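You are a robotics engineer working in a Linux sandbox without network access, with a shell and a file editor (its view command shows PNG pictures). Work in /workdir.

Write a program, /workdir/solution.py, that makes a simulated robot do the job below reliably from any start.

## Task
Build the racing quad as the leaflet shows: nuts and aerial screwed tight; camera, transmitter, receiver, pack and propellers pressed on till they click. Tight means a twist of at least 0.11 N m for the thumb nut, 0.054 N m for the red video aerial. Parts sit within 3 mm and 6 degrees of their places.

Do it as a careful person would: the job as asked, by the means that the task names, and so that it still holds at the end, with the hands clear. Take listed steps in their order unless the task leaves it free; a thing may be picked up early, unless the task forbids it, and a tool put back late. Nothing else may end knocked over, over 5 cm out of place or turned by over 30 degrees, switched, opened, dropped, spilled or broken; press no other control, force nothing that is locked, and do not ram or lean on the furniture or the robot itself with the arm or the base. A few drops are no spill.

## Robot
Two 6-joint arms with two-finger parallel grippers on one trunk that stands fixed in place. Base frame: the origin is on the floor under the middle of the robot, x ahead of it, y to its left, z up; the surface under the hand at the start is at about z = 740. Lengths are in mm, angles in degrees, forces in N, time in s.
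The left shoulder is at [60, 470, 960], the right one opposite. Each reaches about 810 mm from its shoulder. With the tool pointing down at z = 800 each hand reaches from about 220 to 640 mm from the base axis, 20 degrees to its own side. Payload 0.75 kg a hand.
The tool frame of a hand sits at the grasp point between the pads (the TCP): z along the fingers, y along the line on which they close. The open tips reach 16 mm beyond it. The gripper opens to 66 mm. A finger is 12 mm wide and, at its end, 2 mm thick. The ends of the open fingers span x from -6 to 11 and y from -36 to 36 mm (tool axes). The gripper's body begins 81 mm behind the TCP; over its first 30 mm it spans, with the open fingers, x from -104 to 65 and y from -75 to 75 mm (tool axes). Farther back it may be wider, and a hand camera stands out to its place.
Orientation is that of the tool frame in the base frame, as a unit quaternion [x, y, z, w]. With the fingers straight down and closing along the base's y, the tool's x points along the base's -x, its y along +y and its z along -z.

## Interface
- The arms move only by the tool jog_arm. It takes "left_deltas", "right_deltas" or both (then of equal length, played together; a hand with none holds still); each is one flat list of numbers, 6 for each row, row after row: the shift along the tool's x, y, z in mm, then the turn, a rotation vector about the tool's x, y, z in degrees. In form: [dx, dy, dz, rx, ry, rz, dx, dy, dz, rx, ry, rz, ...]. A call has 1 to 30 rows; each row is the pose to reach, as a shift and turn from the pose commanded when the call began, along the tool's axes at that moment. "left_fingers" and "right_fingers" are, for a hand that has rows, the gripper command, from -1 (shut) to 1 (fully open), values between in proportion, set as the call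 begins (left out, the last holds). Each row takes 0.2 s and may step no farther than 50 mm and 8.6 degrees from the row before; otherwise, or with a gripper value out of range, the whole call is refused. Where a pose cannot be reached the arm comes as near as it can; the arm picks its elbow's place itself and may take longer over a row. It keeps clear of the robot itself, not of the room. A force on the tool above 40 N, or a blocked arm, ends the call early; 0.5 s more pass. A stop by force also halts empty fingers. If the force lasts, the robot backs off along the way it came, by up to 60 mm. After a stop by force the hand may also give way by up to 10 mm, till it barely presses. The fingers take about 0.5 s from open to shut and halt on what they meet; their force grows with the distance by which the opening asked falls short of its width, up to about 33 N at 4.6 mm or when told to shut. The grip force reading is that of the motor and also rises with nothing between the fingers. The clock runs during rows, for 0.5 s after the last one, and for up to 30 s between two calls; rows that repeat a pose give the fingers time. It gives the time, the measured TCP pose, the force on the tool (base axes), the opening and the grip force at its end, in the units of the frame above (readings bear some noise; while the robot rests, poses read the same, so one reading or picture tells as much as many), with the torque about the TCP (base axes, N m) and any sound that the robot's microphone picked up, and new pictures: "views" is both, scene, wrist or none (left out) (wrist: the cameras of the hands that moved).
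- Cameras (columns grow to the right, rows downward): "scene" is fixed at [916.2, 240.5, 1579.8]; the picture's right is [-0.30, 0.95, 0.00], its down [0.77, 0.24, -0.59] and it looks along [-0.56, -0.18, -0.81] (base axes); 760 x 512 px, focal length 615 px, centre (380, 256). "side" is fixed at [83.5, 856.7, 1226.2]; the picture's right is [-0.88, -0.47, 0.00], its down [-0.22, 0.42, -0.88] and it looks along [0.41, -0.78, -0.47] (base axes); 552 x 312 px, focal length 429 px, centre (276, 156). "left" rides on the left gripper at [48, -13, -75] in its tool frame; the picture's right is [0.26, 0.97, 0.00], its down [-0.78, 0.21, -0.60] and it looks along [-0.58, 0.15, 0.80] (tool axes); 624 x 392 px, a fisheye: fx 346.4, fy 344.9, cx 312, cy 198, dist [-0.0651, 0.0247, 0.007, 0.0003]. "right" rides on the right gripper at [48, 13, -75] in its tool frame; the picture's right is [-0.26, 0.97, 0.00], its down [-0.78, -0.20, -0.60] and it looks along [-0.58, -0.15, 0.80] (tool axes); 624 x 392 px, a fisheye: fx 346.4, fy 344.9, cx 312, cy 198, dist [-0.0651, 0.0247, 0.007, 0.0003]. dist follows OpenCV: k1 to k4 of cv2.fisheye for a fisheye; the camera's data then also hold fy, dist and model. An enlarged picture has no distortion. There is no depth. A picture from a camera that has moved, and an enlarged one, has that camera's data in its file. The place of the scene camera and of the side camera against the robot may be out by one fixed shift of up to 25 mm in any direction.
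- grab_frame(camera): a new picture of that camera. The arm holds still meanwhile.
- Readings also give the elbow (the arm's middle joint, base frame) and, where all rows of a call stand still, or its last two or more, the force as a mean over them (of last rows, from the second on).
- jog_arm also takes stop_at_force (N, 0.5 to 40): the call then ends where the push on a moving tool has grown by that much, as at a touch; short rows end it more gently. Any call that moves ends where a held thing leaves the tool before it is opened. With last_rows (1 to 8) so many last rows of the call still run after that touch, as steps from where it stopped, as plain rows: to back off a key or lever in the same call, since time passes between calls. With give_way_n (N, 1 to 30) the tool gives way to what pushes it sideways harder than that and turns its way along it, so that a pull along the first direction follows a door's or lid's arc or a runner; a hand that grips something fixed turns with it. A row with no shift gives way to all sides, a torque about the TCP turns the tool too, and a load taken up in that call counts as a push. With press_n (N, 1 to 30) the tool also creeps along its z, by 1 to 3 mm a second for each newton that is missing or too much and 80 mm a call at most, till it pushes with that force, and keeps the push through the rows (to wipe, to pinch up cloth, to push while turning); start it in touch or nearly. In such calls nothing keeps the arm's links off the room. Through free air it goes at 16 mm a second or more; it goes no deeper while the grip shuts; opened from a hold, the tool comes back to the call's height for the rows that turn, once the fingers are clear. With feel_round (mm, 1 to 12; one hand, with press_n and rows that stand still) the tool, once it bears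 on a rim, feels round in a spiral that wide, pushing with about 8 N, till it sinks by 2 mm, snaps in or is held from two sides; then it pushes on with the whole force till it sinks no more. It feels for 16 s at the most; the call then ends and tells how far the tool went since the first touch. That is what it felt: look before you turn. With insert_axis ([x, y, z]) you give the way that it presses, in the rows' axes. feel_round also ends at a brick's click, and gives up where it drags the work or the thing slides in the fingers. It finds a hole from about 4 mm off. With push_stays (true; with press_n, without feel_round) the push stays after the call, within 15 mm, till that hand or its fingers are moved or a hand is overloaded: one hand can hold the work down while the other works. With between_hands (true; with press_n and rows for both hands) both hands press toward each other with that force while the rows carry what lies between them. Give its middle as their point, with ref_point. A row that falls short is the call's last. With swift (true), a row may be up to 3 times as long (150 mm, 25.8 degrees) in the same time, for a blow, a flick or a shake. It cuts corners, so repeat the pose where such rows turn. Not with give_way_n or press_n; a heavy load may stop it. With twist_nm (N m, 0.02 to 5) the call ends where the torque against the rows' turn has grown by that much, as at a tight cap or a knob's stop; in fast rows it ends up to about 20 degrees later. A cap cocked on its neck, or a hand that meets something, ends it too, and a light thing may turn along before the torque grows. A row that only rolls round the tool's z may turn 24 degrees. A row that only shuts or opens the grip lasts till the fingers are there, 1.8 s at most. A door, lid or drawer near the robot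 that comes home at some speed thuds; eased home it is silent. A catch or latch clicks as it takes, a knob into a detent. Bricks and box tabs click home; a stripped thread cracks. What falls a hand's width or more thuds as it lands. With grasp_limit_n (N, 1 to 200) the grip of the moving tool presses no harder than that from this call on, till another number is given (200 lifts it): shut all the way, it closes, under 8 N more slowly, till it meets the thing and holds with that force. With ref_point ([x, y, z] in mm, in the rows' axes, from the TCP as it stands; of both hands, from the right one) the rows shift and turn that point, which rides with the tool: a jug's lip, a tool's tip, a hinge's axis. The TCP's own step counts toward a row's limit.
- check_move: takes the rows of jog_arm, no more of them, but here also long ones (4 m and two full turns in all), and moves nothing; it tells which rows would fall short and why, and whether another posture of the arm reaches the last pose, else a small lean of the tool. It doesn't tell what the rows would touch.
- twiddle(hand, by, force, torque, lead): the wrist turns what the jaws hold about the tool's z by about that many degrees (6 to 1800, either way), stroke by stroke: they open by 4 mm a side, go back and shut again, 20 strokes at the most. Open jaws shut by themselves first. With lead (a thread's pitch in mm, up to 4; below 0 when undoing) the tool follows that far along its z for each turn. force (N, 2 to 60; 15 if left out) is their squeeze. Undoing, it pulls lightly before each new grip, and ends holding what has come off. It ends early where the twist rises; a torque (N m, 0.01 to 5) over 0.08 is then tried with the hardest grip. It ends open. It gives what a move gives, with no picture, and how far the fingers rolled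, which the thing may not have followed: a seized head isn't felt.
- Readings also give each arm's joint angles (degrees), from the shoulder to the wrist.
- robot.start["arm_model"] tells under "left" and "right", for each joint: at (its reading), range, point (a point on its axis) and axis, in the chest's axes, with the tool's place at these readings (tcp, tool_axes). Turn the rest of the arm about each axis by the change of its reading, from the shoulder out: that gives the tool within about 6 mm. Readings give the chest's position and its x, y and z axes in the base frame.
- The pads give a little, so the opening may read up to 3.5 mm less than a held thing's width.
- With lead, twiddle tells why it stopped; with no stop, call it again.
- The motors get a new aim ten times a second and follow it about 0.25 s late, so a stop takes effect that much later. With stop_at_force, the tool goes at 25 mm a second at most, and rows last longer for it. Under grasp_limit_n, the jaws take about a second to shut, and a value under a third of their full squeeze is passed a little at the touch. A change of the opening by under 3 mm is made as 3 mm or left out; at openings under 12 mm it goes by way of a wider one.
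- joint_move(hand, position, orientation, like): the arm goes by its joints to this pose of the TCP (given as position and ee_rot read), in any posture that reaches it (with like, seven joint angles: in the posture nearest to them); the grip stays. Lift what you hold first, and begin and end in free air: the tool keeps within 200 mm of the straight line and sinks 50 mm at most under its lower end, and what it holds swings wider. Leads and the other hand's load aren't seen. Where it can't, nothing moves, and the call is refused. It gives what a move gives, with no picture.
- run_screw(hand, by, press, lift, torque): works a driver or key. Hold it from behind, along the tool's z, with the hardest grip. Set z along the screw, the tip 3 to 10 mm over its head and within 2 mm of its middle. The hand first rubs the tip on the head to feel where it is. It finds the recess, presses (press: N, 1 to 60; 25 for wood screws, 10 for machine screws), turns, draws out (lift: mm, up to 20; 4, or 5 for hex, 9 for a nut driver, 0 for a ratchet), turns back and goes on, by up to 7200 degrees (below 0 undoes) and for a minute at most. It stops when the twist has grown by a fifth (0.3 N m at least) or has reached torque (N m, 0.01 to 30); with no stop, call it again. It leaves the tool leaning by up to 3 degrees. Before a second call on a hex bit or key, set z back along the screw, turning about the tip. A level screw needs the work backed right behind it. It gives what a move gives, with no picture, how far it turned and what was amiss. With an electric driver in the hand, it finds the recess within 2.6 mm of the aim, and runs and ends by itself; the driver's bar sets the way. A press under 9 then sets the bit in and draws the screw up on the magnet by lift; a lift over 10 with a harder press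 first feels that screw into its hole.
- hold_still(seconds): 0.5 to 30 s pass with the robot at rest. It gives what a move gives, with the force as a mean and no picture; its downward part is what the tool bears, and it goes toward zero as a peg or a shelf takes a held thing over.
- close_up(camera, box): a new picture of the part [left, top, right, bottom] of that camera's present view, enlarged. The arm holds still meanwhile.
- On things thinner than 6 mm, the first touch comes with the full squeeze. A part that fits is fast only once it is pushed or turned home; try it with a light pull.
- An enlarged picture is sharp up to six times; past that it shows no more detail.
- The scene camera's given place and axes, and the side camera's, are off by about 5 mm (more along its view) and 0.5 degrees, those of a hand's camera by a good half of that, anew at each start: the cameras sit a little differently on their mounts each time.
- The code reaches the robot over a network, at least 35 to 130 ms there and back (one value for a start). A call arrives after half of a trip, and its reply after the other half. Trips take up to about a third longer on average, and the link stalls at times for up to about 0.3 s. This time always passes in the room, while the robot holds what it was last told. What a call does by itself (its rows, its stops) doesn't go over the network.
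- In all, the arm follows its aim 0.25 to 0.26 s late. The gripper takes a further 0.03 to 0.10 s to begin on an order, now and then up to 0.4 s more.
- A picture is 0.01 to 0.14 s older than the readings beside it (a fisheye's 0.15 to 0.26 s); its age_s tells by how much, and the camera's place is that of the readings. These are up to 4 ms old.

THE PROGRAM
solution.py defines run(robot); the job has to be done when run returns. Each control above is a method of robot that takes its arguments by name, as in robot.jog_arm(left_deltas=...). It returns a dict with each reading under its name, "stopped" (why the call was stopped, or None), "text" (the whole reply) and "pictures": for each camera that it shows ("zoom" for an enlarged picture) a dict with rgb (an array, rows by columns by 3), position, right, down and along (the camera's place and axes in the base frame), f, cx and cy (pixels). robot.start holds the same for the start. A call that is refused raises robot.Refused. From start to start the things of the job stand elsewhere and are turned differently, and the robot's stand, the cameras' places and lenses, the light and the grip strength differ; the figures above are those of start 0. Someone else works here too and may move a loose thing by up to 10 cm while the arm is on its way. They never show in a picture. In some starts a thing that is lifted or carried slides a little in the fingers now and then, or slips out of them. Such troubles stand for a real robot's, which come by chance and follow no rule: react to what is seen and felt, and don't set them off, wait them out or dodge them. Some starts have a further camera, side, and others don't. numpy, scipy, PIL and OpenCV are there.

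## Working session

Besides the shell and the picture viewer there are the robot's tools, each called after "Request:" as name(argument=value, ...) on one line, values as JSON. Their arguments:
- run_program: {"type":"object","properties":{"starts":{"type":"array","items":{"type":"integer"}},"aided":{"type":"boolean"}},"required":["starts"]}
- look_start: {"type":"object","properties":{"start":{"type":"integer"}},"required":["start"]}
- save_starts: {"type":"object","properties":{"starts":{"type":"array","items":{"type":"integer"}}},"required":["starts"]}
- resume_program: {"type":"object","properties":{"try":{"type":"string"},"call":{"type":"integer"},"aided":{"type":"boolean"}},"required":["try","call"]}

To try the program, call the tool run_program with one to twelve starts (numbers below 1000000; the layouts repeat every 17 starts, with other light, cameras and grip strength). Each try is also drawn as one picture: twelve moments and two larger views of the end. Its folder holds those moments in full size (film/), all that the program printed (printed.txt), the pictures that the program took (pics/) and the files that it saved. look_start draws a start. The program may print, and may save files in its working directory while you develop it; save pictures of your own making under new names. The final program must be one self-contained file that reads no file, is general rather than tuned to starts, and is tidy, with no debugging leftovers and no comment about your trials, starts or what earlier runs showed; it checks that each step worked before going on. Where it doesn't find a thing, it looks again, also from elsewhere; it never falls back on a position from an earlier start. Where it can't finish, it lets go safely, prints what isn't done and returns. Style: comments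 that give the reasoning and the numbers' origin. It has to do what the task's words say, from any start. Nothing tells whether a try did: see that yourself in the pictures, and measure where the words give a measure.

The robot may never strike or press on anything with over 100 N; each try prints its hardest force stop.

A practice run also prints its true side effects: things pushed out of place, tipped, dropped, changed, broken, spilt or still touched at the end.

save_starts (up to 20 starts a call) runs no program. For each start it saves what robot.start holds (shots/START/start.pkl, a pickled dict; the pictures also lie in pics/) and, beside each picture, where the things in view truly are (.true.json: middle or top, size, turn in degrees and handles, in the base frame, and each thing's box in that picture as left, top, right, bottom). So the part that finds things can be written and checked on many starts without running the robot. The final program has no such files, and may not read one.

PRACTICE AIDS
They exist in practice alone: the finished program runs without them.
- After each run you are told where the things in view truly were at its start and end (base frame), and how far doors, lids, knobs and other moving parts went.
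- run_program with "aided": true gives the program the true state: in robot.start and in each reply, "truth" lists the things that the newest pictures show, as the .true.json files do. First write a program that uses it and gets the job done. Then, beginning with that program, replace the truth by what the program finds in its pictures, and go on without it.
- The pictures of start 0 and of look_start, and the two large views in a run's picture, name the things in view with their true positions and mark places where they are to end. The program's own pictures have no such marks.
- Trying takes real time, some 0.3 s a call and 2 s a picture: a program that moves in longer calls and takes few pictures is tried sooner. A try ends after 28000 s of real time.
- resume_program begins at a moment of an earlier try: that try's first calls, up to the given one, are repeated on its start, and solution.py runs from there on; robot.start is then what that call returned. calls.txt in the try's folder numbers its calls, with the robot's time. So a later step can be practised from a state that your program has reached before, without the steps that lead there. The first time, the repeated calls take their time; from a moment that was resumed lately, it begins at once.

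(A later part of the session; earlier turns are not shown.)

```bash
cd /workdir && cat src/d_vision.py src/e_grid.py
```

```text
# ============================================================================
# Pictures, and fitting shapes to them.
# ============================================================================
def likeness(hsv, colour):
    """How well pixels fit the colours of these indices, from 0 to 1."""
    hue, wide, s0, s1, v0, v1 = np.moveaxis(COLOUR_TABLE[colour], -1, 0)
    off = np.abs((hsv[..., 0] - hue + 180) % 360 - 180)
    s, v = hsv[..., 1], hsv[..., 2]
    least = np.minimum((wide - off) / 8, np.minimum(s - s0, s1 - s) / 0.12)
    return np.clip(0.5 + np.minimum(least, np.minimum(v - v0, v1 - v) / 0.2), 0, 1)


def lookup(image, pixels):
    flat = np.ascontiguousarray(pixels, np.float32).reshape(-1, 2)
    padded = np.resize(flat, (-(-len(flat) // 1000), 1000, 2))
    values = cv2.remap(image, padded, None, cv2.INTER_LINEAR, borderMode=cv2.BORDER_REPLICATE)
    return values.reshape(-1, *image.shape[2:])[:len(flat)].reshape(*pixels.shape[:-1], *image.shape[2:])


class Picture:
    """An enlarged picture (so free of distortion) and the pose of its camera."""

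    RECENT = collections.deque()        # only the pictures used last keep their large working copies

    def __init__(self, data, camera, grey=None):
        self.rgb, self.camera = np.asarray(data["rgb"], np.uint8), camera
        self.f, self.middle = data["f"], np.array([data["cx"], data["cy"]])
        self.size = np.array(self.rgb.shape[1::-1])
        self.blockers = []
        self.grey = self._mat_colour(grey)
        self._copies = {}

    def _kept(self, name, make):
        if self in self.RECENT:
            self.RECENT.remove(self)
        self.RECENT.append(self)
        if len(self.RECENT) > 4:
            self.RECENT.popleft()._copies.clear()
        if name not in self._copies:
            self._copies[name] = make()
        return self._copies[name]

    @classmethod
    def forget(cls):
        while cls.RECENT:
            cls.RECENT.pop()._copies.clear()

    def _mat_colour(self, last):
        """The mat is the largest pale, nearly grey area; it sets the white balance."""
        small = cv2.resize(self.rgb, (78, 78), interpolation=cv2.INTER_AREA).reshape(-1, 3) + 1.0
        hue = small / small.mean(1, keepdims=True)
        like = (small.mean(1) > 90) & (np.abs(hue - (0.96, 1.0, 1.04)).max(1) < 0.14)
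        if last is not None:
            like &= np.abs(hue - last / last.mean()).max(1) < 0.05
        if like.mean() < 0.1:
            return np.array([165.0, 172.0, 178.0]) if last is None else last
        return np.median(small[like], axis=0)

    @property
    def balanced(self):
        """The colours, scaled so that the mat has brightness 1 and is as blue-grey as it is."""
        gain = (np.array([0.94, 0.98, 1.0]) / self.grey).astype(np.float32)
        return self._kept("balanced", lambda: cv2.GaussianBlur(self.rgb.astype(np.float32), (0, 0), 0.8) * gain)

    def like_mat(self):
        """Where the picture has the mat's tint, which the wood, the paper and the floor lack."""
        red, green, blue = cv2.split(cv2.GaussianBlur(self.balanced, (0, 0), 3))
        return (green > 0.33) & (np.abs(blue - red - 0.09 * green) < 0.1 * green) \
            & (np.abs(blue + red - 2 * green) < 0.12 * green)

    def colour_at(self, pixels):
        rgb = lookup(self.balanced, pixels)
        return cv2.cvtColor(rgb.reshape(-1, 1, 3), cv2.COLOR_RGB2HSV).reshape(rgb.shape)

    def _slopes(self, blur):
        """The products of the colour slopes, as shares of the brightness around."""
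        smooth = cv2.GaussianBlur(self.rgb.astype(np.float32), (0, 0), blur)
        level = cv2.blur(smooth.mean(2), (int(6 * blur) | 1,) * 2) + 30
        dx, dy = (cv2.Sobel(smooth, cv2.CV_32F, k, 1 - k) for k in (1, 0))
        sums = np.dstack([np.einsum("ijk,ijk->ij", a, b) for a, b in ((dx, dx), (dx, dy), (dy, dy))])
        return sums * (((blur + 0.8) * 0.18 / level) ** 2)[..., None]

    def edge_strength(self, pixels, normals, blur):
        """The step of colour across lines with these normals, less that along them."""
        xx, xy, yy = np.moveaxis(lookup(self._kept(blur, lambda: self._slopes(blur)), pixels), -1, 0)
        nx, ny = normals[..., 0], normals[..., 1]
        across = xx * nx * nx + 2 * xy * nx * ny + yy * ny * ny
        return np.sqrt(np.maximum(across - 3 * (xx + yy - across), 0))

    def project(self, points):
        """Pixels and depths of points of the world."""
        local = (points - self.camera[:3, 3]) @ self.camera[:3, :3]
        return self.middle + self.f * local[..., :2] / np.maximum(local[..., 2:], 1), local[..., 2]

    def rays(self, pixels):
        flat = (np.asarray(pixels, float) - self.middle) / self.f
        return np.concatenate([flat, np.ones_like(flat[..., :1])], -1) @ self.camera[:3, :3].T

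    def on_level(self, pixels, z):
        rays, eye = self.rays(pixels), self.camera[:3, 3]
        return eye + rays * ((z - eye[2]) / np.minimum(rays[..., 2], -1e-3))[..., None]

    def inside(self, pixels, margin=3):
        return ((pixels > margin) & (pixels < self.size - 1 - margin)).all(-1)

    def open_view(self, others=()):
        """A mask of the pixels that neither the fingers nor the other things cover."""
        mask = np.ones(self.size[::-1], np.uint8)
        for shape, T, margin in self._covers(others):
            for solid in shape.solids:
                pixels, depths = self.project(apply(T, solid.vertices))
                if depths.min() > 2:
                    hull = cv2.convexHull(pixels.astype(np.int32))
                    cv2.fillConvexPoly(mask, hull, 0)
                    cv2.polylines(mask, [hull], True, 0, int(min(2 * (margin + 0.7) * self.f / depths.mean() + 2, 99)))
        return mask

    def _covers(self, others):
        return [(s, self.camera @ T, margin) for s, T, margin in self.blockers] + [(s, T, 0.0) for s, T in others]

    def shows(self, points, others=()):
        """Which points lie in the picture with neither the fingers nor other things before them."""
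        pixels, depths = self.project(points)
        seen = self.inside(pixels) & (depths > 20)
        for shape, T, margin in self._covers(others):
            back = inv(T)
            eye = apply(back, self.camera[:3, 3])
            local = apply(back, points[seen])
            seen[seen] = ~shape.hides(local + (margin + 0.5) * unit(eye - local), eye, margin)
        return seen


def outline(shape, T, picture, others=(), most=600, only=None):
    """The shape's edge points that the picture should show, and what is known of each."""
    eye = apply(inv(T), picture.camera[:3, 3])
    facing = np.einsum("knc,nc->kn", shape.edge_normals, unit(eye - shape.edge_points))
    front = facing > 0
    rim = front[0] != front[1]
    wanted = rim | (facing.min(0) > 0.15) & (shape.edge_sharp | shape.edge_printed)
    index = np.nonzero(wanted if only is None else wanted & only)[0]
    index = index[picture.inside(picture.project(apply(T, shape.edge_points[index]))[0])]
    share = min(1.0, 1.6 * most / max(len(index), 1))
    index = index[:int(1.6 * most)]
    points = shape.edge_points[index]
    index = index[~shape.hides(points, eye)]
    points, along, out = shape.edge_points[index], shape.edge_along[index], shape.edge_out[index]
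    # A rounded edge shows its rim where the line of sight grazes it.
    graze = unit(np.cross(along, eye - points))
    graze *= np.where((graze * out).sum(1) < 0, -1, 1)[:, None]
    bulge = np.where(rim[index, None], graze, out)
    points = apply(T, points + shape.edge_bevel[index, None] * (bulge - 2 ** 0.5 * out))
    seen = picture.shows(points, others)
    index, points = index[seen], points[seen]
    normals = graze[seen] @ T[:3, :3].T
    pixels, depths = picture.project(points)
    across = normals @ picture.camera[:3, :2]
    stretch = picture.f / depths / np.maximum(np.linalg.norm(across, axis=1), 1e-6)
    foreshortening = np.linalg.norm(np.cross(along[seen], unit(eye - shape.edge_points[index])), axis=1)
    face = np.argmax(facing[:, index], axis=0)
    return dict(index=index, points=points, normals=normals, pixels=pixels, across=unit(across),
                scale=stretch, length=shape.edge_length[index] * foreshortening / share,
                colour=shape.edge_colours[face, index], crease=~(rim | shape.edge_printed)[index])


def edges_near(picture, line, reach):
    """Up to four edges of the picture across each outline point: offsets in mm and merits."""
    scale = float(np.median(line["scale"]))
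    pixels = float(np.clip(reach * scale, 3, 90))
    blur = 1.0 if pixels < 16 else 2.0
    steps = np.arange(-int(pixels / blur) - 1, int(pixels / blur) + 2) * blur
    across = line["across"][:, None]
    strength = picture.edge_strength(line["pixels"][:, None] + steps[:, None] * across, across, blur)
    before, here, after = strength[:, :-2], strength[:, 1:-1], strength[:, 2:]
    peaks = np.where((here > before) & (here >= after), here, 0)
    best = np.argsort(-peaks / (1 + np.abs(steps[1:-1]) / pixels), axis=1)[:, :4]
    before, here, after, peaks = (np.take_along_axis(a, best, 1) for a in (before, here, after, peaks))
    offset = steps[1:-1][best] + blur * np.clip(
        0.5 * (before - after) / np.minimum(before - 2 * here + after, -1e-9), -0.5, 0.5)
    # An edge is the likelier ours, the more its inner side has our colour and its outer has not.
    aside = np.clip(0.6 * scale, 2, 4)
    colour = line["colour"][:, None]
    inner, outer = (likeness(picture.colour_at(
        line["pixels"][:, None] + (offset + d)[..., None] * across), colour) for d in (-aside, aside))
    rim = TELLING[colour] & ~line["crease"][:, None]
    merit = peaks ** 2 / (peaks ** 2 + 0.07 ** 2) * (0.2 + 0.8 * inner) * (1 - 0.4 * outer * rim)
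    return offset / line["scale"][:, None], merit


class Fit:
    """A fitted pose, how well its edges and colours agree, and how sure it is."""

    def __init__(self, T, edges=0.0, length=0.0, colours=0.0, area=0.0, information=None):
        self.T, self.edges, self.length = T, edges, length
        self.colours, self.area, self.information = colours, area, information

    @property
    def quality(self):
        """From 0 to 1; a right pose gets over a half.  Little to go by counts against it."""
        return (0.7 * self.edges + 0.3 * self.colours) * self.length / (self.length + 10)


def belief(turn, move, R=None):
    """The information of a pose known to these degrees and mm about and along the axes R."""
    R = np.eye(3) if R is None else R
    information = np.zeros((6, 6))
    information[:3, :3] = R @ np.diag(np.radians(np.ones(3) * turn) ** -2.0) @ R.T
    information[3:, 3:] = R @ np.diag((np.ones(3) * move) ** -2.0) @ R.T
    return information


def edge_equations(picture, line, offset, merit, centre, step, width):
    """Weights and residuals of the edges once the pose has made a step (turn, move)."""
    J = np.c_[np.cross(line["points"] - centre, line["normals"]), line["normals"]]
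    miss = offset - (J @ step)[:, None]
    pull = merit * np.exp(-0.5 * (miss / width) ** 2)
    pull /= pull.sum(1, keepdims=True) + 0.25
    # Errors of the model and of the edge run on along some 8 mm, so count that as one reading.
    noise = np.hypot(0.12, 0.5 / line["scale"]) + 0.15 * width + 0.15 * line["crease"]
    weight = pull * (line["length"] / 8 / noise ** 2)[:, None]
    return J, weight.sum(1), (weight * offset).sum(1)


def fit(shape, T, pictures, prior, reach=4.0, others=(), most=500, only=None, finest=0.0):
    """Move the shape from T, held back by the prior, till its edges lie on those of the pictures.

    It looks 'reach' mm to either side at first, and half as far in each further round.
    """
    first, anchor = T, apply(T, shape.centre)
    information = prior
    while True:
        centre = apply(T, shape.centre)
        lines = [(p, outline(shape, T, p, others, most, only)) for p in pictures]
        lines = [(p, line, *edges_near(p, line, reach)) for p, line in lines if len(line["index"]) > 5]
        if not lines:
            return Fit(T, information=prior)
        pixel = 1 / max(np.median(line["scale"]) for _, line, _, _ in lines)
        least = max(0.25, 0.9 * pixel, finest)
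        gone = np.r_[log_rot(T[:3, :3] @ first[:3, :3].T), centre - anchor]
        step = np.zeros(6)
        for width in np.maximum(reach * np.array([0.6, 0.5, 0.4, 0.33, 0.27, 0.22, 0.2]), least):
            information, pull = prior.copy(), -prior @ gone
            for p, line, offset, merit in lines:
                J, weight, target = edge_equations(p, line, offset, merit, centre, step, width)
                information += J.T @ (J * weight[:, None])
                pull += J.T @ target
            step = np.linalg.solve(information, pull)
        T = shift(step[3:]) @ about(centre, exp_rot(step[:3])) @ T
        if reach <= 3.2 * least:
            return judge(shape, T, pictures, others, most, only, information)
        reach = max(reach / 2, 3 * least)


def judge(shape, T, pictures, others=(), most=500, only=None, information=None):
    """How much of the shape's outline and colour the pictures bear out at this pose."""
    length, found, (area, agreeing) = 0.0, 0.0, np.zeros((2, len(COLOURS)))
    for picture in pictures:
        line = outline(shape, T, picture, others, most, only)
        if len(line["index"]) <= 5:
            continue
        width = max(0.35, 0.9 / np.median(line["scale"]))
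        offset, merit = edges_near(picture, line, 2.5 * width)
        support = np.minimum(1.5 * merit, 1) * np.exp(-0.5 * (offset / width) ** 2)
        weight = line["length"] * np.where(line["crease"], 0.5, 1)
        length, found = length + weight.sum(), found + weight @ support.max(1)
        eye = apply(inv(T), picture.camera[:3, 3])
        points, colours = shape.face_points[:most], shape.face_colours[:most]
        facing = (shape.face_normals[:most] * unit(eye - points)).sum(1)
        seen = (facing > 0.1) & TELLING[colours]
        seen[seen] = ~shape.hides(points[seen], eye)
        seen[seen] = picture.shows(apply(T, points[seen]), others)
        if seen.any():
            like = likeness(picture.colour_at(picture.project(apply(T, points[seen]))[0]), colours[seen])
            weight = facing[seen] * shape.face_area * len(shape.face_points) / len(points)
            area += np.bincount(colours[seen], weight, len(area))
            agreeing += np.bincount(colours[seen], weight * like, len(area))
    # A small patch of another colour tells much, so each colour counts by the root of its area.
    colours = (agreeing / np.sqrt(area + 1e-6)).sum() / np.sqrt(area + 1e-6).sum()
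    return Fit(T, found / max(length, 1e-6), length, colours, area.sum(), information)


# ============================================================================
# The mat's grid tells where a camera truly is: wholly, but for steps of one
# square.  The world frame is the base frame, shifted so that the grid's lines
# lie at multiples of its pitch.
# ============================================================================
PITCH = 20.0
TABLE, MAT = 740.0, 749.0


class Grid:
    """The faint bright lines in a picture, as rays of the camera."""

    def __init__(self, picture, on_mat=None):
        camera = picture.camera
        distance = (camera[2, 3] - MAT) / max(0.4, -camera[2, 2])
        pixels, normals, self.weights = self._ridges(picture, distance)
        R = camera[:3, :3]
        here = picture.on_level(pixels, MAT)
        along = unit(picture.on_level(pixels + normals[:, ::-1] * (-1, 1), MAT) - here)
        rays = picture.rays(pixels)
        self.axis = np.argmin(np.abs(along[:, :2]), axis=1)
        keep = (np.abs(along[:, :2]).min(1) < 0.3) & (unit(rays)[:, 2] < -0.4)
        if on_mat is not None:
            keep &= on_mat(here)
        self.rays, self.axis, self.weights = rays[keep] @ R, self.axis[keep], self.weights[keep]
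        self.usable = min((self.axis == k).sum() for k in (0, 1)) > 100
        self.pixels_a_mm = picture.f / distance

    @staticmethod
    def _ridges(picture, distance):
        """Points on crests of brightness about 1 mm wide, away from edges and colour."""
        rgb = picture.rgb.astype(np.float32)
        s = float(np.clip(0.55 * picture.f / distance, 1.3, 4))
        smooth = cv2.GaussianBlur(np.log(rgb.mean(2) + 8), (0, 0), s)

        def slope(image, k):
            return cv2.Sobel(image, cv2.CV_32F, 1 - k, k, scale=1 / 8)

        gx, gy = slope(smooth, 0), slope(smooth, 1)
        xx, xy, yy = slope(gx, 0), slope(gx, 1), slope(gy, 1)
        bend = (xx + yy - np.sqrt((xx - yy) ** 2 + 4 * xy ** 2)) / 2
        bad = (np.hypot(gx, gy) * s > 0.06) | ~picture.like_mat()
        bad = cv2.dilate(bad.astype(np.uint8), np.ones((int(4 * s) | 1,) * 2, np.uint8)) > 0
        bad[:6] = bad[-6:] = bad[:, :6] = bad[:, -6:] = True
        v, u = np.nonzero((-bend * s * s > 0.003) & ~bad)
        a = 0.5 * np.arctan2(2 * xy[v, u], (xx - yy)[v, u]) + np.pi / 2
        normals = np.c_[np.cos(a), np.sin(a)]
        crest = -(gx[v, u] * normals[:, 0] + gy[v, u] * normals[:, 1]) / bend[v, u]
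        # Grain makes short crests, a line long ones.
        crests = np.zeros(bad.shape, np.uint8)
        crests[v, u] = np.abs(crest) < 0.6
        _, labels, stats, _ = cv2.connectedComponentsWithStats(crests)
        on = (crests[v, u] > 0) & (stats[labels[v, u], 2:4].max(1) > 5 * s + 2)
        weights = np.minimum(-bend[v, u] * s * s / 0.015, 1)
        return (np.c_[u, v] + crest[:, None] * normals)[on], normals[on], weights[on]

    def _sharpness(self, k, R, height, angles):
        """How sharply one family of lines bunches, for each turn about z and tilt along it."""
        mine = np.nonzero(self.axis == k)[0]
        mine = mine[np.argsort(-self.weights[mine])[:2000]]
        weights = np.tile(self.weights[mine], len(angles))
        cos, sin = (f(np.radians(angles))[:, None] for f in (np.cos, np.sin))
        table = []
        for yaw in angles:
            r = self.rays[mine] @ (rot(Z, yaw) @ R).T
            place = r[:, k] * height / -(r[:, 2] * cos + (1 - 2 * k) * r[:, 1 - k] * sin)
            place = (np.clip(place + 600, 0, 1198) + 1200 * np.arange(len(angles))[:, None]).ravel()
            low, size = place.astype(int), 1200 * len(angles)
            counts = np.bincount(low, weights * (low + 1 - place), size) \
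                + np.bincount(low + 1, weights * (place - low), size)
            counts = counts.reshape(len(angles), -1)
            table.append(((counts - cv2.blur(counts, (9, 1))) ** 2).sum(1))
        return np.array(table) / np.max(table)

    def search(self, camera):
        """The camera's pose, from a guess that may be 9 degrees and a sixth in height out."""
        R, eye = camera[:3, :3], camera[:3, 3].copy()
        angles = np.arange(-9, 9.1, 0.5)
        first, second = (self._sharpness(k, R, eye[2] - MAT, angles) for k in (0, 1))
        i = np.argmax(first.max(1) + second.max(1))
        R = exp_rot(np.radians([angles[first[i].argmax()], angles[second[i].argmax()], 0])) \
            @ rot(Z, angles[i]) @ R
        rays = self.rays @ R.T
        heights = (eye[2] - MAT) * np.arange(0.84, 1.16, 0.003)
        waves = [(self.weights * np.exp(2j * np.pi * rays[:, k] / -rays[:, 2] * heights[:, None] / PITCH)
                  )[:, self.axis == k].sum(1) for k in (0, 1)]
        i = np.argmax(abs(waves[0]) + abs(waves[1]))
        eye[2] = MAT + heights[i]
        for k in (0, 1):
            eye[k] += wrap(-np.angle(waves[k][i]) / (2 * np.pi) * PITCH - eye[k], PITCH)
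        return self.track(pose(R, eye), belief(2, 8))

    def track(self, camera, prior):
        """The pose near the guess that lays the lines on the grid, its information, or None."""
        first, rows = camera, np.arange(len(self.axis))
        # Some 15 mm of a clear line count as one reading, good to 0.12 mm.
        worth = self.weights / (15 * self.pixels_a_mm) / 0.12 ** 2
        for width in (6, 4.5, 3, 2.2, 1.5, 1, 0.8, 0.7, 0.6, 0.6):
            rays = self.rays @ camera[:3, :3].T
            rays *= ((MAT - camera[2, 3]) / rays[:, 2])[:, None]
            miss = wrap(camera[self.axis, 3] + rays[rows, self.axis], PITCH)
            normals = np.eye(3)[self.axis]
            normals[:, 2] = -rays[rows, self.axis] / rays[:, 2]
            J = np.c_[np.cross(rays, normals), normals]
            weight = worth * np.clip(1 - (miss / width) ** 2, 0, 1) ** 2 * min(1, 1.5 / width)
            information = J.T @ (J * weight[:, None])
            pull = -J.T @ (weight * miss) - prior @ gap(camera, first)
            camera = stepped(camera, np.linalg.solve(information + prior, pull))
        on = np.abs(miss) < 0.5
        if self.weights[on].sum() < 0.35 * self.weights.sum() \
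                or min(worth[on & (self.axis == k)].sum() for k in (0, 1)) < 150:
            return None
        return camera, information
```

```bash
cd /workdir && cat src/f_kinematics.py src/g_arm.py
```

```text
# ============================================================================
# The arm: waist, shoulder and elbow, then roll, pitch and roll at the wrist.
# Lengths and limits are those of robot.start["arm_model"].
# ============================================================================
UPPER = np.array([59.55, 0, 300.0])
FORE, HAND = 300.0, 199.8
CRANK = np.degrees(np.arctan2(UPPER[0], UPPER[2]))     # the elbow's angle with the arm straight
LOWEST = np.array([-175, -104, CRANK + 13, -175, 12, -175])
HIGHEST = np.array([175, 70, 178, 175, 126, 175])


def chain(q):
    """The tool's pose, and each joint's axis and a point on it, all from the shoulder."""
    R, p, axes, points = np.eye(3), np.zeros(q.shape[:-1] + (3,)), [], []
    for j, (axis, link) in enumerate(zip((2, 1, 1, 2, 1, 2), (0 * Z, UPPER, FORE * Z, 0 * Z, 0 * Z, HAND * Z))):
        R = R @ spin(axis, q[..., j])
        axes.append(R[..., axis])
        points.append(p)
        p = p + R @ link
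    return pose(R, p), np.stack(axes, -2), np.stack(points, -2)


def jacobian(q, point=None):
    """The turn (radians) and the move of a point of the tool for one degree of each joint."""
    T, axes, points = chain(q)
    point = T[..., :3, 3] if point is None else point
    columns = np.concatenate([axes, np.cross(axes, point[..., None, :] - points)], -1)
    return np.radians(np.swapaxes(columns, -1, -2))


def solve_joints(T):
    """The angles that reach poses given from the shoulder, elbow up; NaN where too far."""
    R = T[..., :3, :3]
    x, y, z = np.moveaxis(T[..., :3, 3] - HAND * R[..., 2], -1, 0)
    upper = norm(UPPER)
    cos = (x * x + y * y + z * z - upper ** 2 - FORE ** 2) / (2 * upper * FORE)
    bend = np.arccos(np.where(np.abs(cos) < 1, cos, np.nan))
    waist, elbow = np.degrees(np.arctan2(y, x)), np.degrees(bend) + CRANK
    lift = np.arctan2(np.hypot(x, y), z) - np.arctan2(FORE * np.sin(bend), upper + FORE * cos)
    lift = np.degrees(lift) - CRANK
    M = spin(1, -lift - elbow) @ spin(2, -waist) @ R
    wrist = [np.arctan2(M[..., 1, 2], M[..., 0, 2]), np.arccos(np.clip(M[..., 2, 2], -1, 1)),
             np.arctan2(M[..., 2, 1], -M[..., 2, 0])]
    return np.stack([waist, lift, elbow, *np.degrees(wrist)], -1)


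def leeway(q):
    """The degrees left to the nearest limit; far below 0 for a pose that is out of reach."""
    return np.nan_to_num(np.minimum(q - LOWEST, HIGHEST - q).min(-1), nan=-999)


def weights_on(q):
    """Roughly the torque (N m) that the arm's own weight puts on each joint."""
    T, axes, points = chain(q)
    elbow, wrist = points[..., 2, :], points[..., 3, :]
    masses = ((1, 0.8, 0.6 * elbow), (2, 0.5, (elbow + wrist) / 2), (5, 0.9, wrist + 100 * T[..., :3, 2]))
    return sum(kg * 0.00981 * (np.cross(at[..., None, :] - points, -Z) * axes).sum(-1) * (np.arange(6) <= last)
               for last, kg, at in masses)


class Calibration:
    """What lies between an arm's readings and the truth, learnt from its camera's fixes.

    Each joint is off by a constant, by its load and a little by its own angle;
    the shoulder stands and leans a little amiss, and so does the camera.
    """

    SPREAD = np.r_[np.full(6, 3.0), np.full(6, 0.5), np.full(12, 0.35), np.full(3, 0.5), np.full(3, 8.0),
                   np.full(3, 0.4), np.full(3, 1.5)]
    MIDDLE = np.array([0, 30, 70, 0, 70, 0.0])
    ROUGH = np.diag(np.r_[np.radians([0.12] * 3), [0.45] * 3] ** 2)     # what the model leaves over

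    def __init__(self, shoulder, mount):
        self.shoulder, self.mount = shoulder, mount
        self.x, self.covariance = np.zeros(len(self.SPREAD)), np.diag(self.SPREAD ** 2)
        self.fixes = []

    def _terms(self, q):
        a = np.radians(q - self.MIDDLE)
        return np.stack([np.ones_like(q), weights_on(q), np.sin(a), np.cos(a) - 1], -2)

    def _offsets(self, q):
        return (self._terms(q) * self.x[:24].reshape(4, 6)).sum(-2)

    @property
    def _base(self):
        return pose(exp_rot(np.radians(self.x[24:27])), self.shoulder + self.x[27:30])

    @property
    def flange(self):
        """The tool's frame, as the camera sees the fingers, against the arm's last link."""
        return pose(exp_rot(np.radians(self.x[30:33])), self.x[33:36])

    def tool(self, q):
        return self._base @ chain(q + self._offsets(q))[0] @ self.flange

    def joints(self, T, rounds=3):
        """The readings at which the tool is truly there; with no rounds, good to a degree or two."""
        true = solve_joints(inv(self._base) @ T @ inv(self.flange))
        q = true - self._offsets(self.MIDDLE)
        for _ in range(rounds):
            q = true - self._offsets(q)
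        return q

    def _slopes(self, q):
        """The camera's poses at these readings, and how each unknown moves them."""
        tool = self.tool(q)
        camera = tool @ self.mount
        eye = camera[:, :3, 3]
        J = jacobian(q + self._offsets(q), eye - self._base[:3, 3])
        blocks = [(J[:, :, None, :] * self._terms(q)[:, None]).reshape(len(q), 6, 24)]
        for frame in (pose(None, np.tile(self._base[:3, 3], (len(q), 1))), tool):
            axes = np.swapaxes(frame[:, :3, :3], 1, 2)
            turn = np.radians(np.concatenate([axes, np.cross(axes, (eye - frame[:, :3, 3])[:, None])], 2))
            blocks += [np.swapaxes(b, 1, 2) for b in (turn, np.concatenate([0 * axes, axes], 2))]
        return camera, np.concatenate(blocks, 2)

    def doubt(self, q):
        """The covariance of the camera's pose at a reading."""
        J = self._slopes(q[None])[1][0]
        return J @ self.covariance @ J.T + self.ROUGH

    def learn(self, rounds=2, slack=0.0):
        """Fit all fixes.  Their x and y count to the nearest square, and less with slack (mm)."""
        q, seen, noise = (np.array(column) for column in zip(*self.fixes))
        information = np.linalg.inv(noise + self.ROUGH + np.diag([0, 0, 0, 1, 1, 0]) * slack ** 2)
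        prior = np.diag(self.SPREAD ** -2)
        for k in range(rounds):
            camera, J = self._slopes(q)
            miss = gap(seen, camera)
            miss[:, 3:5] = wrap(miss[:, 3:5], PITCH)
            size = np.einsum("ni,nij,nj->n", miss, information, miss)
            weighted = information / (1 + size / max(15, 2 * np.median(size)))[:, None, None] @ J
            self.covariance = np.linalg.inv(prior + np.einsum("nia,nib->ab", J, weighted))
            self.x = self.x + self.covariance @ (np.einsum("nia,ni->a", weighted, miss) - prior @ self.x)
        return miss

    def begin(self):
        """The first fit: by turn and height alone, then with the grid's phase that suits best."""
        miss = self.learn(6, slack=1000)
        self.x[27:29] += np.angle(np.exp(2j * np.pi * miss[:, 3:5] / PITCH).sum(0)) / (2 * np.pi) * PITCH
        for slack in (5, 2, 0):
            miss = self.learn(3, slack)
        return miss


# ============================================================================
# Moving an arm and looking with its camera.
# ============================================================================
OPEN = 66.0


class Arm:
    """One arm.  Paths are lists of joint readings; poses are true poses of the tool."""

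    # Every joint comes to its last stop the same way round, so friction leaves it
    # short by a like amount each time.  The run-up lifts the tool some 30 mm.
    RUN_UP = np.array([-0.7, -2.5, -1.3, 1.5, 3.0, 1.5])
    STIFFNESS = np.array([330, 330, 330, 150, 150, 150])    # N m a radian, from pressing on the bench
    RUN_IN = (1, 1, 0.7, 0.5, 0.35, 0.22, 0.12, 0.06, 0.02, 0, 0)

    def __init__(self, robot, side):
        self.robot, self.side = robot, side
        self.sign = 1 if side == "left" else -1
        start = robot.start
        self.shoulder = np.add(start["arm_model"][side]["point"][1], start["chest position"])
        self.clicks = 0                 # clips heard to take, less those heard to let go
        self.read(start)
        self.aim, self.lag = self.q.copy(), np.zeros(6)
        self.way = np.zeros(6)
        # How far each joint trails its aim (degrees) going up in angle, and going down.
        self.trail = np.array([[-0.14, -0.42, -0.4, -0.2, -0.2, -0.2], [0.12, 1.3, 0.4, 0.2, 0.25, 0.15]])
        self.short = np.array([0.16, 0.37, 0.31, 0.14, 0.17, 0.03])     # the same at the end of a slow run
        self.lens = {k: v for k, v in start["pictures"][side].items() if k != "rgb"}
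        axes = Rotation.from_matrix(np.array([self.lens[k] for k in ("right", "down", "along")]).T)
        mount = inv(chain(self.q)[0]) @ pose(axes.as_matrix(), self.lens["position"] - self.shoulder)
        self.calibration = Calibration(self.shoulder, mount)
        self.patch, self.patched_at = np.zeros(6), EYE
        self.grey = None
        self.held, self.held_width, self.in_hand, self.weighed = None, 0.0, EYE, 0.0

    def read(self, reply):
        """The tool's pose is read more finely than the joints, so it sharpens their angles."""
        side = self.side
        q = np.delete(reply[side + "_joint angles"], 2) * np.where([1, 0, 0, 1, 0, 1], -self.sign, 1)
        read = pose(Rotation.from_quat(reply[side + "_ee_rot"]).as_matrix(),
                    reply[side + "_position"] - self.shoulder)
        J, trust = jacobian(q), belief(0.04, 0.06)
        self.q = q + np.linalg.solve(J.T @ trust @ J + np.eye(6) / 0.03 ** 2,
                                     J.T @ trust @ gap(read, chain(q)[0]))
        self.reply, self.width = reply, reply[side + "_grip_width"]
        self.force = np.array(reply.get(side + "_mean force", reply[side + "_ft_force"]), float)
        # Only the last joint is nearly free of friction, so only the torque about its axis is of use.
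        self.twist = float(read[:3, 2] @ reply[side + "_torque"])
        self.listen(reply)

    def listen(self, reply):
        heard = str(reply.get("heard"))
        self.clicks += heard.count("snap") + heard.count("click") - heard.count("pop")

    # ------------------------------------------------------------ true poses
    @property
    def mount(self):
        return self.calibration.mount

    def _patch(self, T):
        """The newest fix mends the calibration, the less the farther from where it was made."""
        way = gap(T, self.patched_at)
        share = np.exp(-(norm(way[3:]) / 150) ** 2 - (norm(way[:3]) / 0.6) ** 2)
        centre = self.patched_at[:3, 3]
        return shift(share * self.patch[3:]) @ about(centre, exp_rot(share * self.patch[:3]))

    def tool_at(self, q):
        T = self.calibration.tool(q)
        return self._patch(T) @ T

    @property
    def tool(self):
        return self.tool_at(self.q)

    def joints(self, T, near=None):
        """The readings for a pose, or for an array of poses near one."""
        return self.calibration.joints(inv(self._patch(T if near is None else near)) @ T)

    def truly(self, camera):
        """Take this as where the camera truly is now."""
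        self.patched_at = self.calibration.tool(self.q)
        self.patch = gap(camera @ inv(self.mount), self.patched_at)

    # ---------------------------------------------------------------- moving
    def send(self, aims, **options):
        """Play these joint aims as rows.  False if the robot stopped on the way."""
        rows, last = [], self.aim
        for aim in aims:
            step = gap(*chain(np.array([aim, last]))[0])
            count = int(max(norm(step[3:]) / 44, np.degrees(norm(step[:3])) / 7.5, np.abs(aim - last).max() / 12)) + 1
            rows += [last + (aim - last) * (k + 1) / count for k in range(count)]
            last = aim
        for part in np.array_split(np.array(rows), -(-len(rows) // 30)):
            steps = inv(chain(self.aim)[0]) @ chain(part)[0]
            deltas = np.c_[steps[:, :3, 3], np.degrees(log_rot(steps[:, :3, :3]))]
            self.read(self.robot.jog_arm(**{self.side + "_deltas": deltas.ravel().tolist()}, **options))
            self.aim = part[-1]
            if self.reply["stopped"]:
                # A stop makes the pose reached the pose commanded.
                self.aim, self.lag, self.way = self.q.copy(), np.zeros(6), np.zeros(6)
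                return False
        return True

    def _trail(self, q, way):
        """The shoulder's friction grows with its load, which is 6 N m halfway out."""
        load = np.ones(6)
        load[1] = max(weights_on(q)[1], 1.5) / 6
        return np.where(way > 0, self.trail[0], self.trail[1] * load), load

    def follow(self, path, pace=38.0, rest=2, **options):
        """Go along a path at up to 'pace' mm a row, easing in and out; what is out of reach is left off.

        Where a joint turns round, its aim first jumps across the band in which it sticks.
        """
        path = np.array([self.q, *(q for q in path if leeway(q) > -3)])
        if len(path) == 1:
            return False
        steps = np.diff(path, axis=0)
        middles = np.einsum("nij,nj->ni", jacobian(path[:-1] + steps / 2), steps)
        lengths = np.maximum(np.linalg.norm(middles[:, 3:], axis=1),
                             np.maximum(300 * np.linalg.norm(middles[:, :3], axis=1), 3 * np.abs(steps).max(1)))
        marks = np.r_[0, np.cumsum(lengths + 1e-6)]
        aims, gone, speed, last = [], 0.0, 0.0, self.q
        self.lag = self.q - self.aim
        while gone < marks[-1]:
            speed = min(pace, 1.6 * speed + 0.2 * pace, 0.55 * (marks[-1] - gone) + 0.8)
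            gone = min(gone + speed, marks[-1])
            q = np.array([np.interp(gone, marks, column) for column in path.T])
            ahead = np.array([np.interp(gone + 4, marks, column) for column in path.T]) - last
            moving = np.abs(ahead) > 0.12
            turned = moving & (np.sign(ahead) != self.way)
            self.way = np.where(moving, np.sign(ahead), self.way)
            renew = turned | moving & (gone > 25)
            self.lag = np.where(renew, self._trail(q, self.way)[0], self.lag)
            aims.append(q - self.lag)
            last = q
        went = self.send(aims + aims[-1:] * rest, **options)
        if went and marks[-1] > 60:
            trail, load = self._trail(self.q, self.way)
            tail = path[-1] - np.array([np.interp(marks[-1] - 30, marks, column) for column in path.T])
            miss = np.clip(self.q - self.aim - trail, -0.5, 0.5) * (tail * self.way > 0.6)
            self.trail += 0.2 * miss * np.array([self.way > 0, (self.way < 0) / load])
        return went

    def line(self, T):
        """The path that takes the tool straight to a pose."""
        here = self.tool
        step = gap(T, here)
        count = int(max(norm(step[3:]) / 12, np.degrees(norm(step[:3])) / 5)) + 1
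        return [self.joints(between(here, T, (k + 1) / count)) for k in range(count)]

    def run_up(self, q, point):
        """A step of all the joints, each well beyond its friction, that lifts a point of the tool straight up."""
        J = jacobian(q, apply(chain(q)[0], point))[3:5]
        free, tries = [0, 3, 4], []
        for signs in itertools.product((1, -1), repeat=3):
            step = self.RUN_UP.copy()
            step[free] *= signs
            A = J[:, free] * np.abs(step[free])
            change = -A.T @ np.linalg.solve(A @ A.T + 0.3 * np.eye(2), J @ step)
            step[free] += change * np.abs(step[free])
            small = np.maximum(0.7 - np.abs(step / self.RUN_UP), 0).sum()
            tries.append((0.3 * norm(change) + norm(J @ step) + 8 * small - 0.1 * sum(signs), step))
        return min(tries, key=lambda one: one[0])[1]

    def above(self, T, point):
        """The joint angles from which the run to this pose begins."""
        goal = self.joints(T)
        return goal + self.run_up(goal, point) if leeway(goal) > 0 else goal

    def settle(self, T, point, within=0.5, tries=6):
        """Bring a point of the tool to its place, with run-ups till it is near enough."""
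        goal = self.joints(T)
        if leeway(goal) < 0:
            return False
        step = self.run_up(goal, point)
        for k in range(tries):
            if (self.q - goal)[1] > 0.6 * step[1] and not self.follow([goal + step], 16, 0):
                return False
            self.way = -np.sign(step)
            aim = goal + self.way * self.short
            if not self.send([aim + share * step for share in self.RUN_IN]):
                return False
            miss = apply(self.tool, point) - apply(T, point)
            if miss[2] > 3.5:
                return False
            self.lag = goal - aim
            self.short -= 0.35 * self.way * np.clip(self.q - goal, -0.6, 0.6)
            if norm(miss[:2]) < within * (1 + 0.2 * k) and abs(miss[2]) < max(within, 1.5 - within):
                break
        return True

    def creep(self, step, pace=2.0, **options):
        """Shift the aim without regard to where the arm is, so that no joint is kicked."""
        here, count = self.tool, int(norm(step) / pace) + 2
        start = self.joints(here)
        return self.send([self.aim + self.joints(shift(step * min(k + 1, count) / count) @ here) - start
                          for k in range(count + 1)], **options)

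    def flex(self, force, point, q=None):
        """How far the aims must lead the joints for a point of the tool to push with this force."""
        q = self.q if q is None else q
        torques = np.degrees(jacobian(q, apply(chain(q)[0], point))[3:].T @ force) / 1000
        return np.degrees(torques / self.STIFFNESS)

    def swing(self, path, point, push=0.0, mend=0.0):
        """Go evenly along a path, a row for each pose, pushing down on the way.

        'mend' is added to the aims by and by.  Joints that hardly move are left stuck where they are.
        """
        aims = []
        for k, (last, q) in enumerate(zip(path, path[1:])):
            moving = np.abs(q - last) > 0.05
            self.way = np.where(moving, np.sign(q - last), self.way)
            self.lag = np.where(moving, self._trail(q, self.way)[0], self.lag)
            slack = q - self.lag + mend * (k + 1) / (len(path) - 1)
            aims.append(slack + self.flex(-push * Z, point, q))
        return self.send(aims + [slack])

    def rise(self, height, **options):
        """Go straight up, gently at first."""
        return self.follow(self.line(shift(0, 0, height) @ self.tool), 12, **options)

    def fingers(self, width, **options):
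        command = float(np.clip(2 * width / OPEN - 1, -1, 1))
        return self.send([self.aim] * 3, **{self.side + "_fingers": command}, **options)

    # --------------------------------------------------------------- looking
    def zoom(self, target=None, radius=60.0):
        """An enlarged picture of a ball round the target, or of the whole middle of the view."""
        camera, lens = self.tool @ self.mount, self.lens
        size, centre, half = np.array([624, 392]), np.array([312, 196]), 196
        if target is not None:
            local = apply(inv(camera), target)
            off = np.arctan2(norm(local[:2]), local[2])
            centre = (lens["cx"], lens["cy"]) + lens["f"] * off * (1 + lens["dist"][0] * off ** 2) * unit(local[:2])
            half = int(np.clip(lens["f"] * np.arctan2(radius, norm(local)), 55, 196))
        corner = np.clip(centre - half, 0, size - 2 * half).astype(int)
        box = np.r_[corner, corner + 2 * half].tolist()
        reply = self.robot.close_up(camera=self.side, box=box)
        self.listen(reply)
        picture = Picture(reply["pictures"]["zoom"], camera, self.grey)
        self.grey = picture.grey
        picture.q, picture.width = self.q, self.width
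        picture.blockers = [(FINGERS[side], inv(self.mount) @ shift(0, side * self.width / 2, 0), 1.0) for side in (-1, 1)]
        return picture
```

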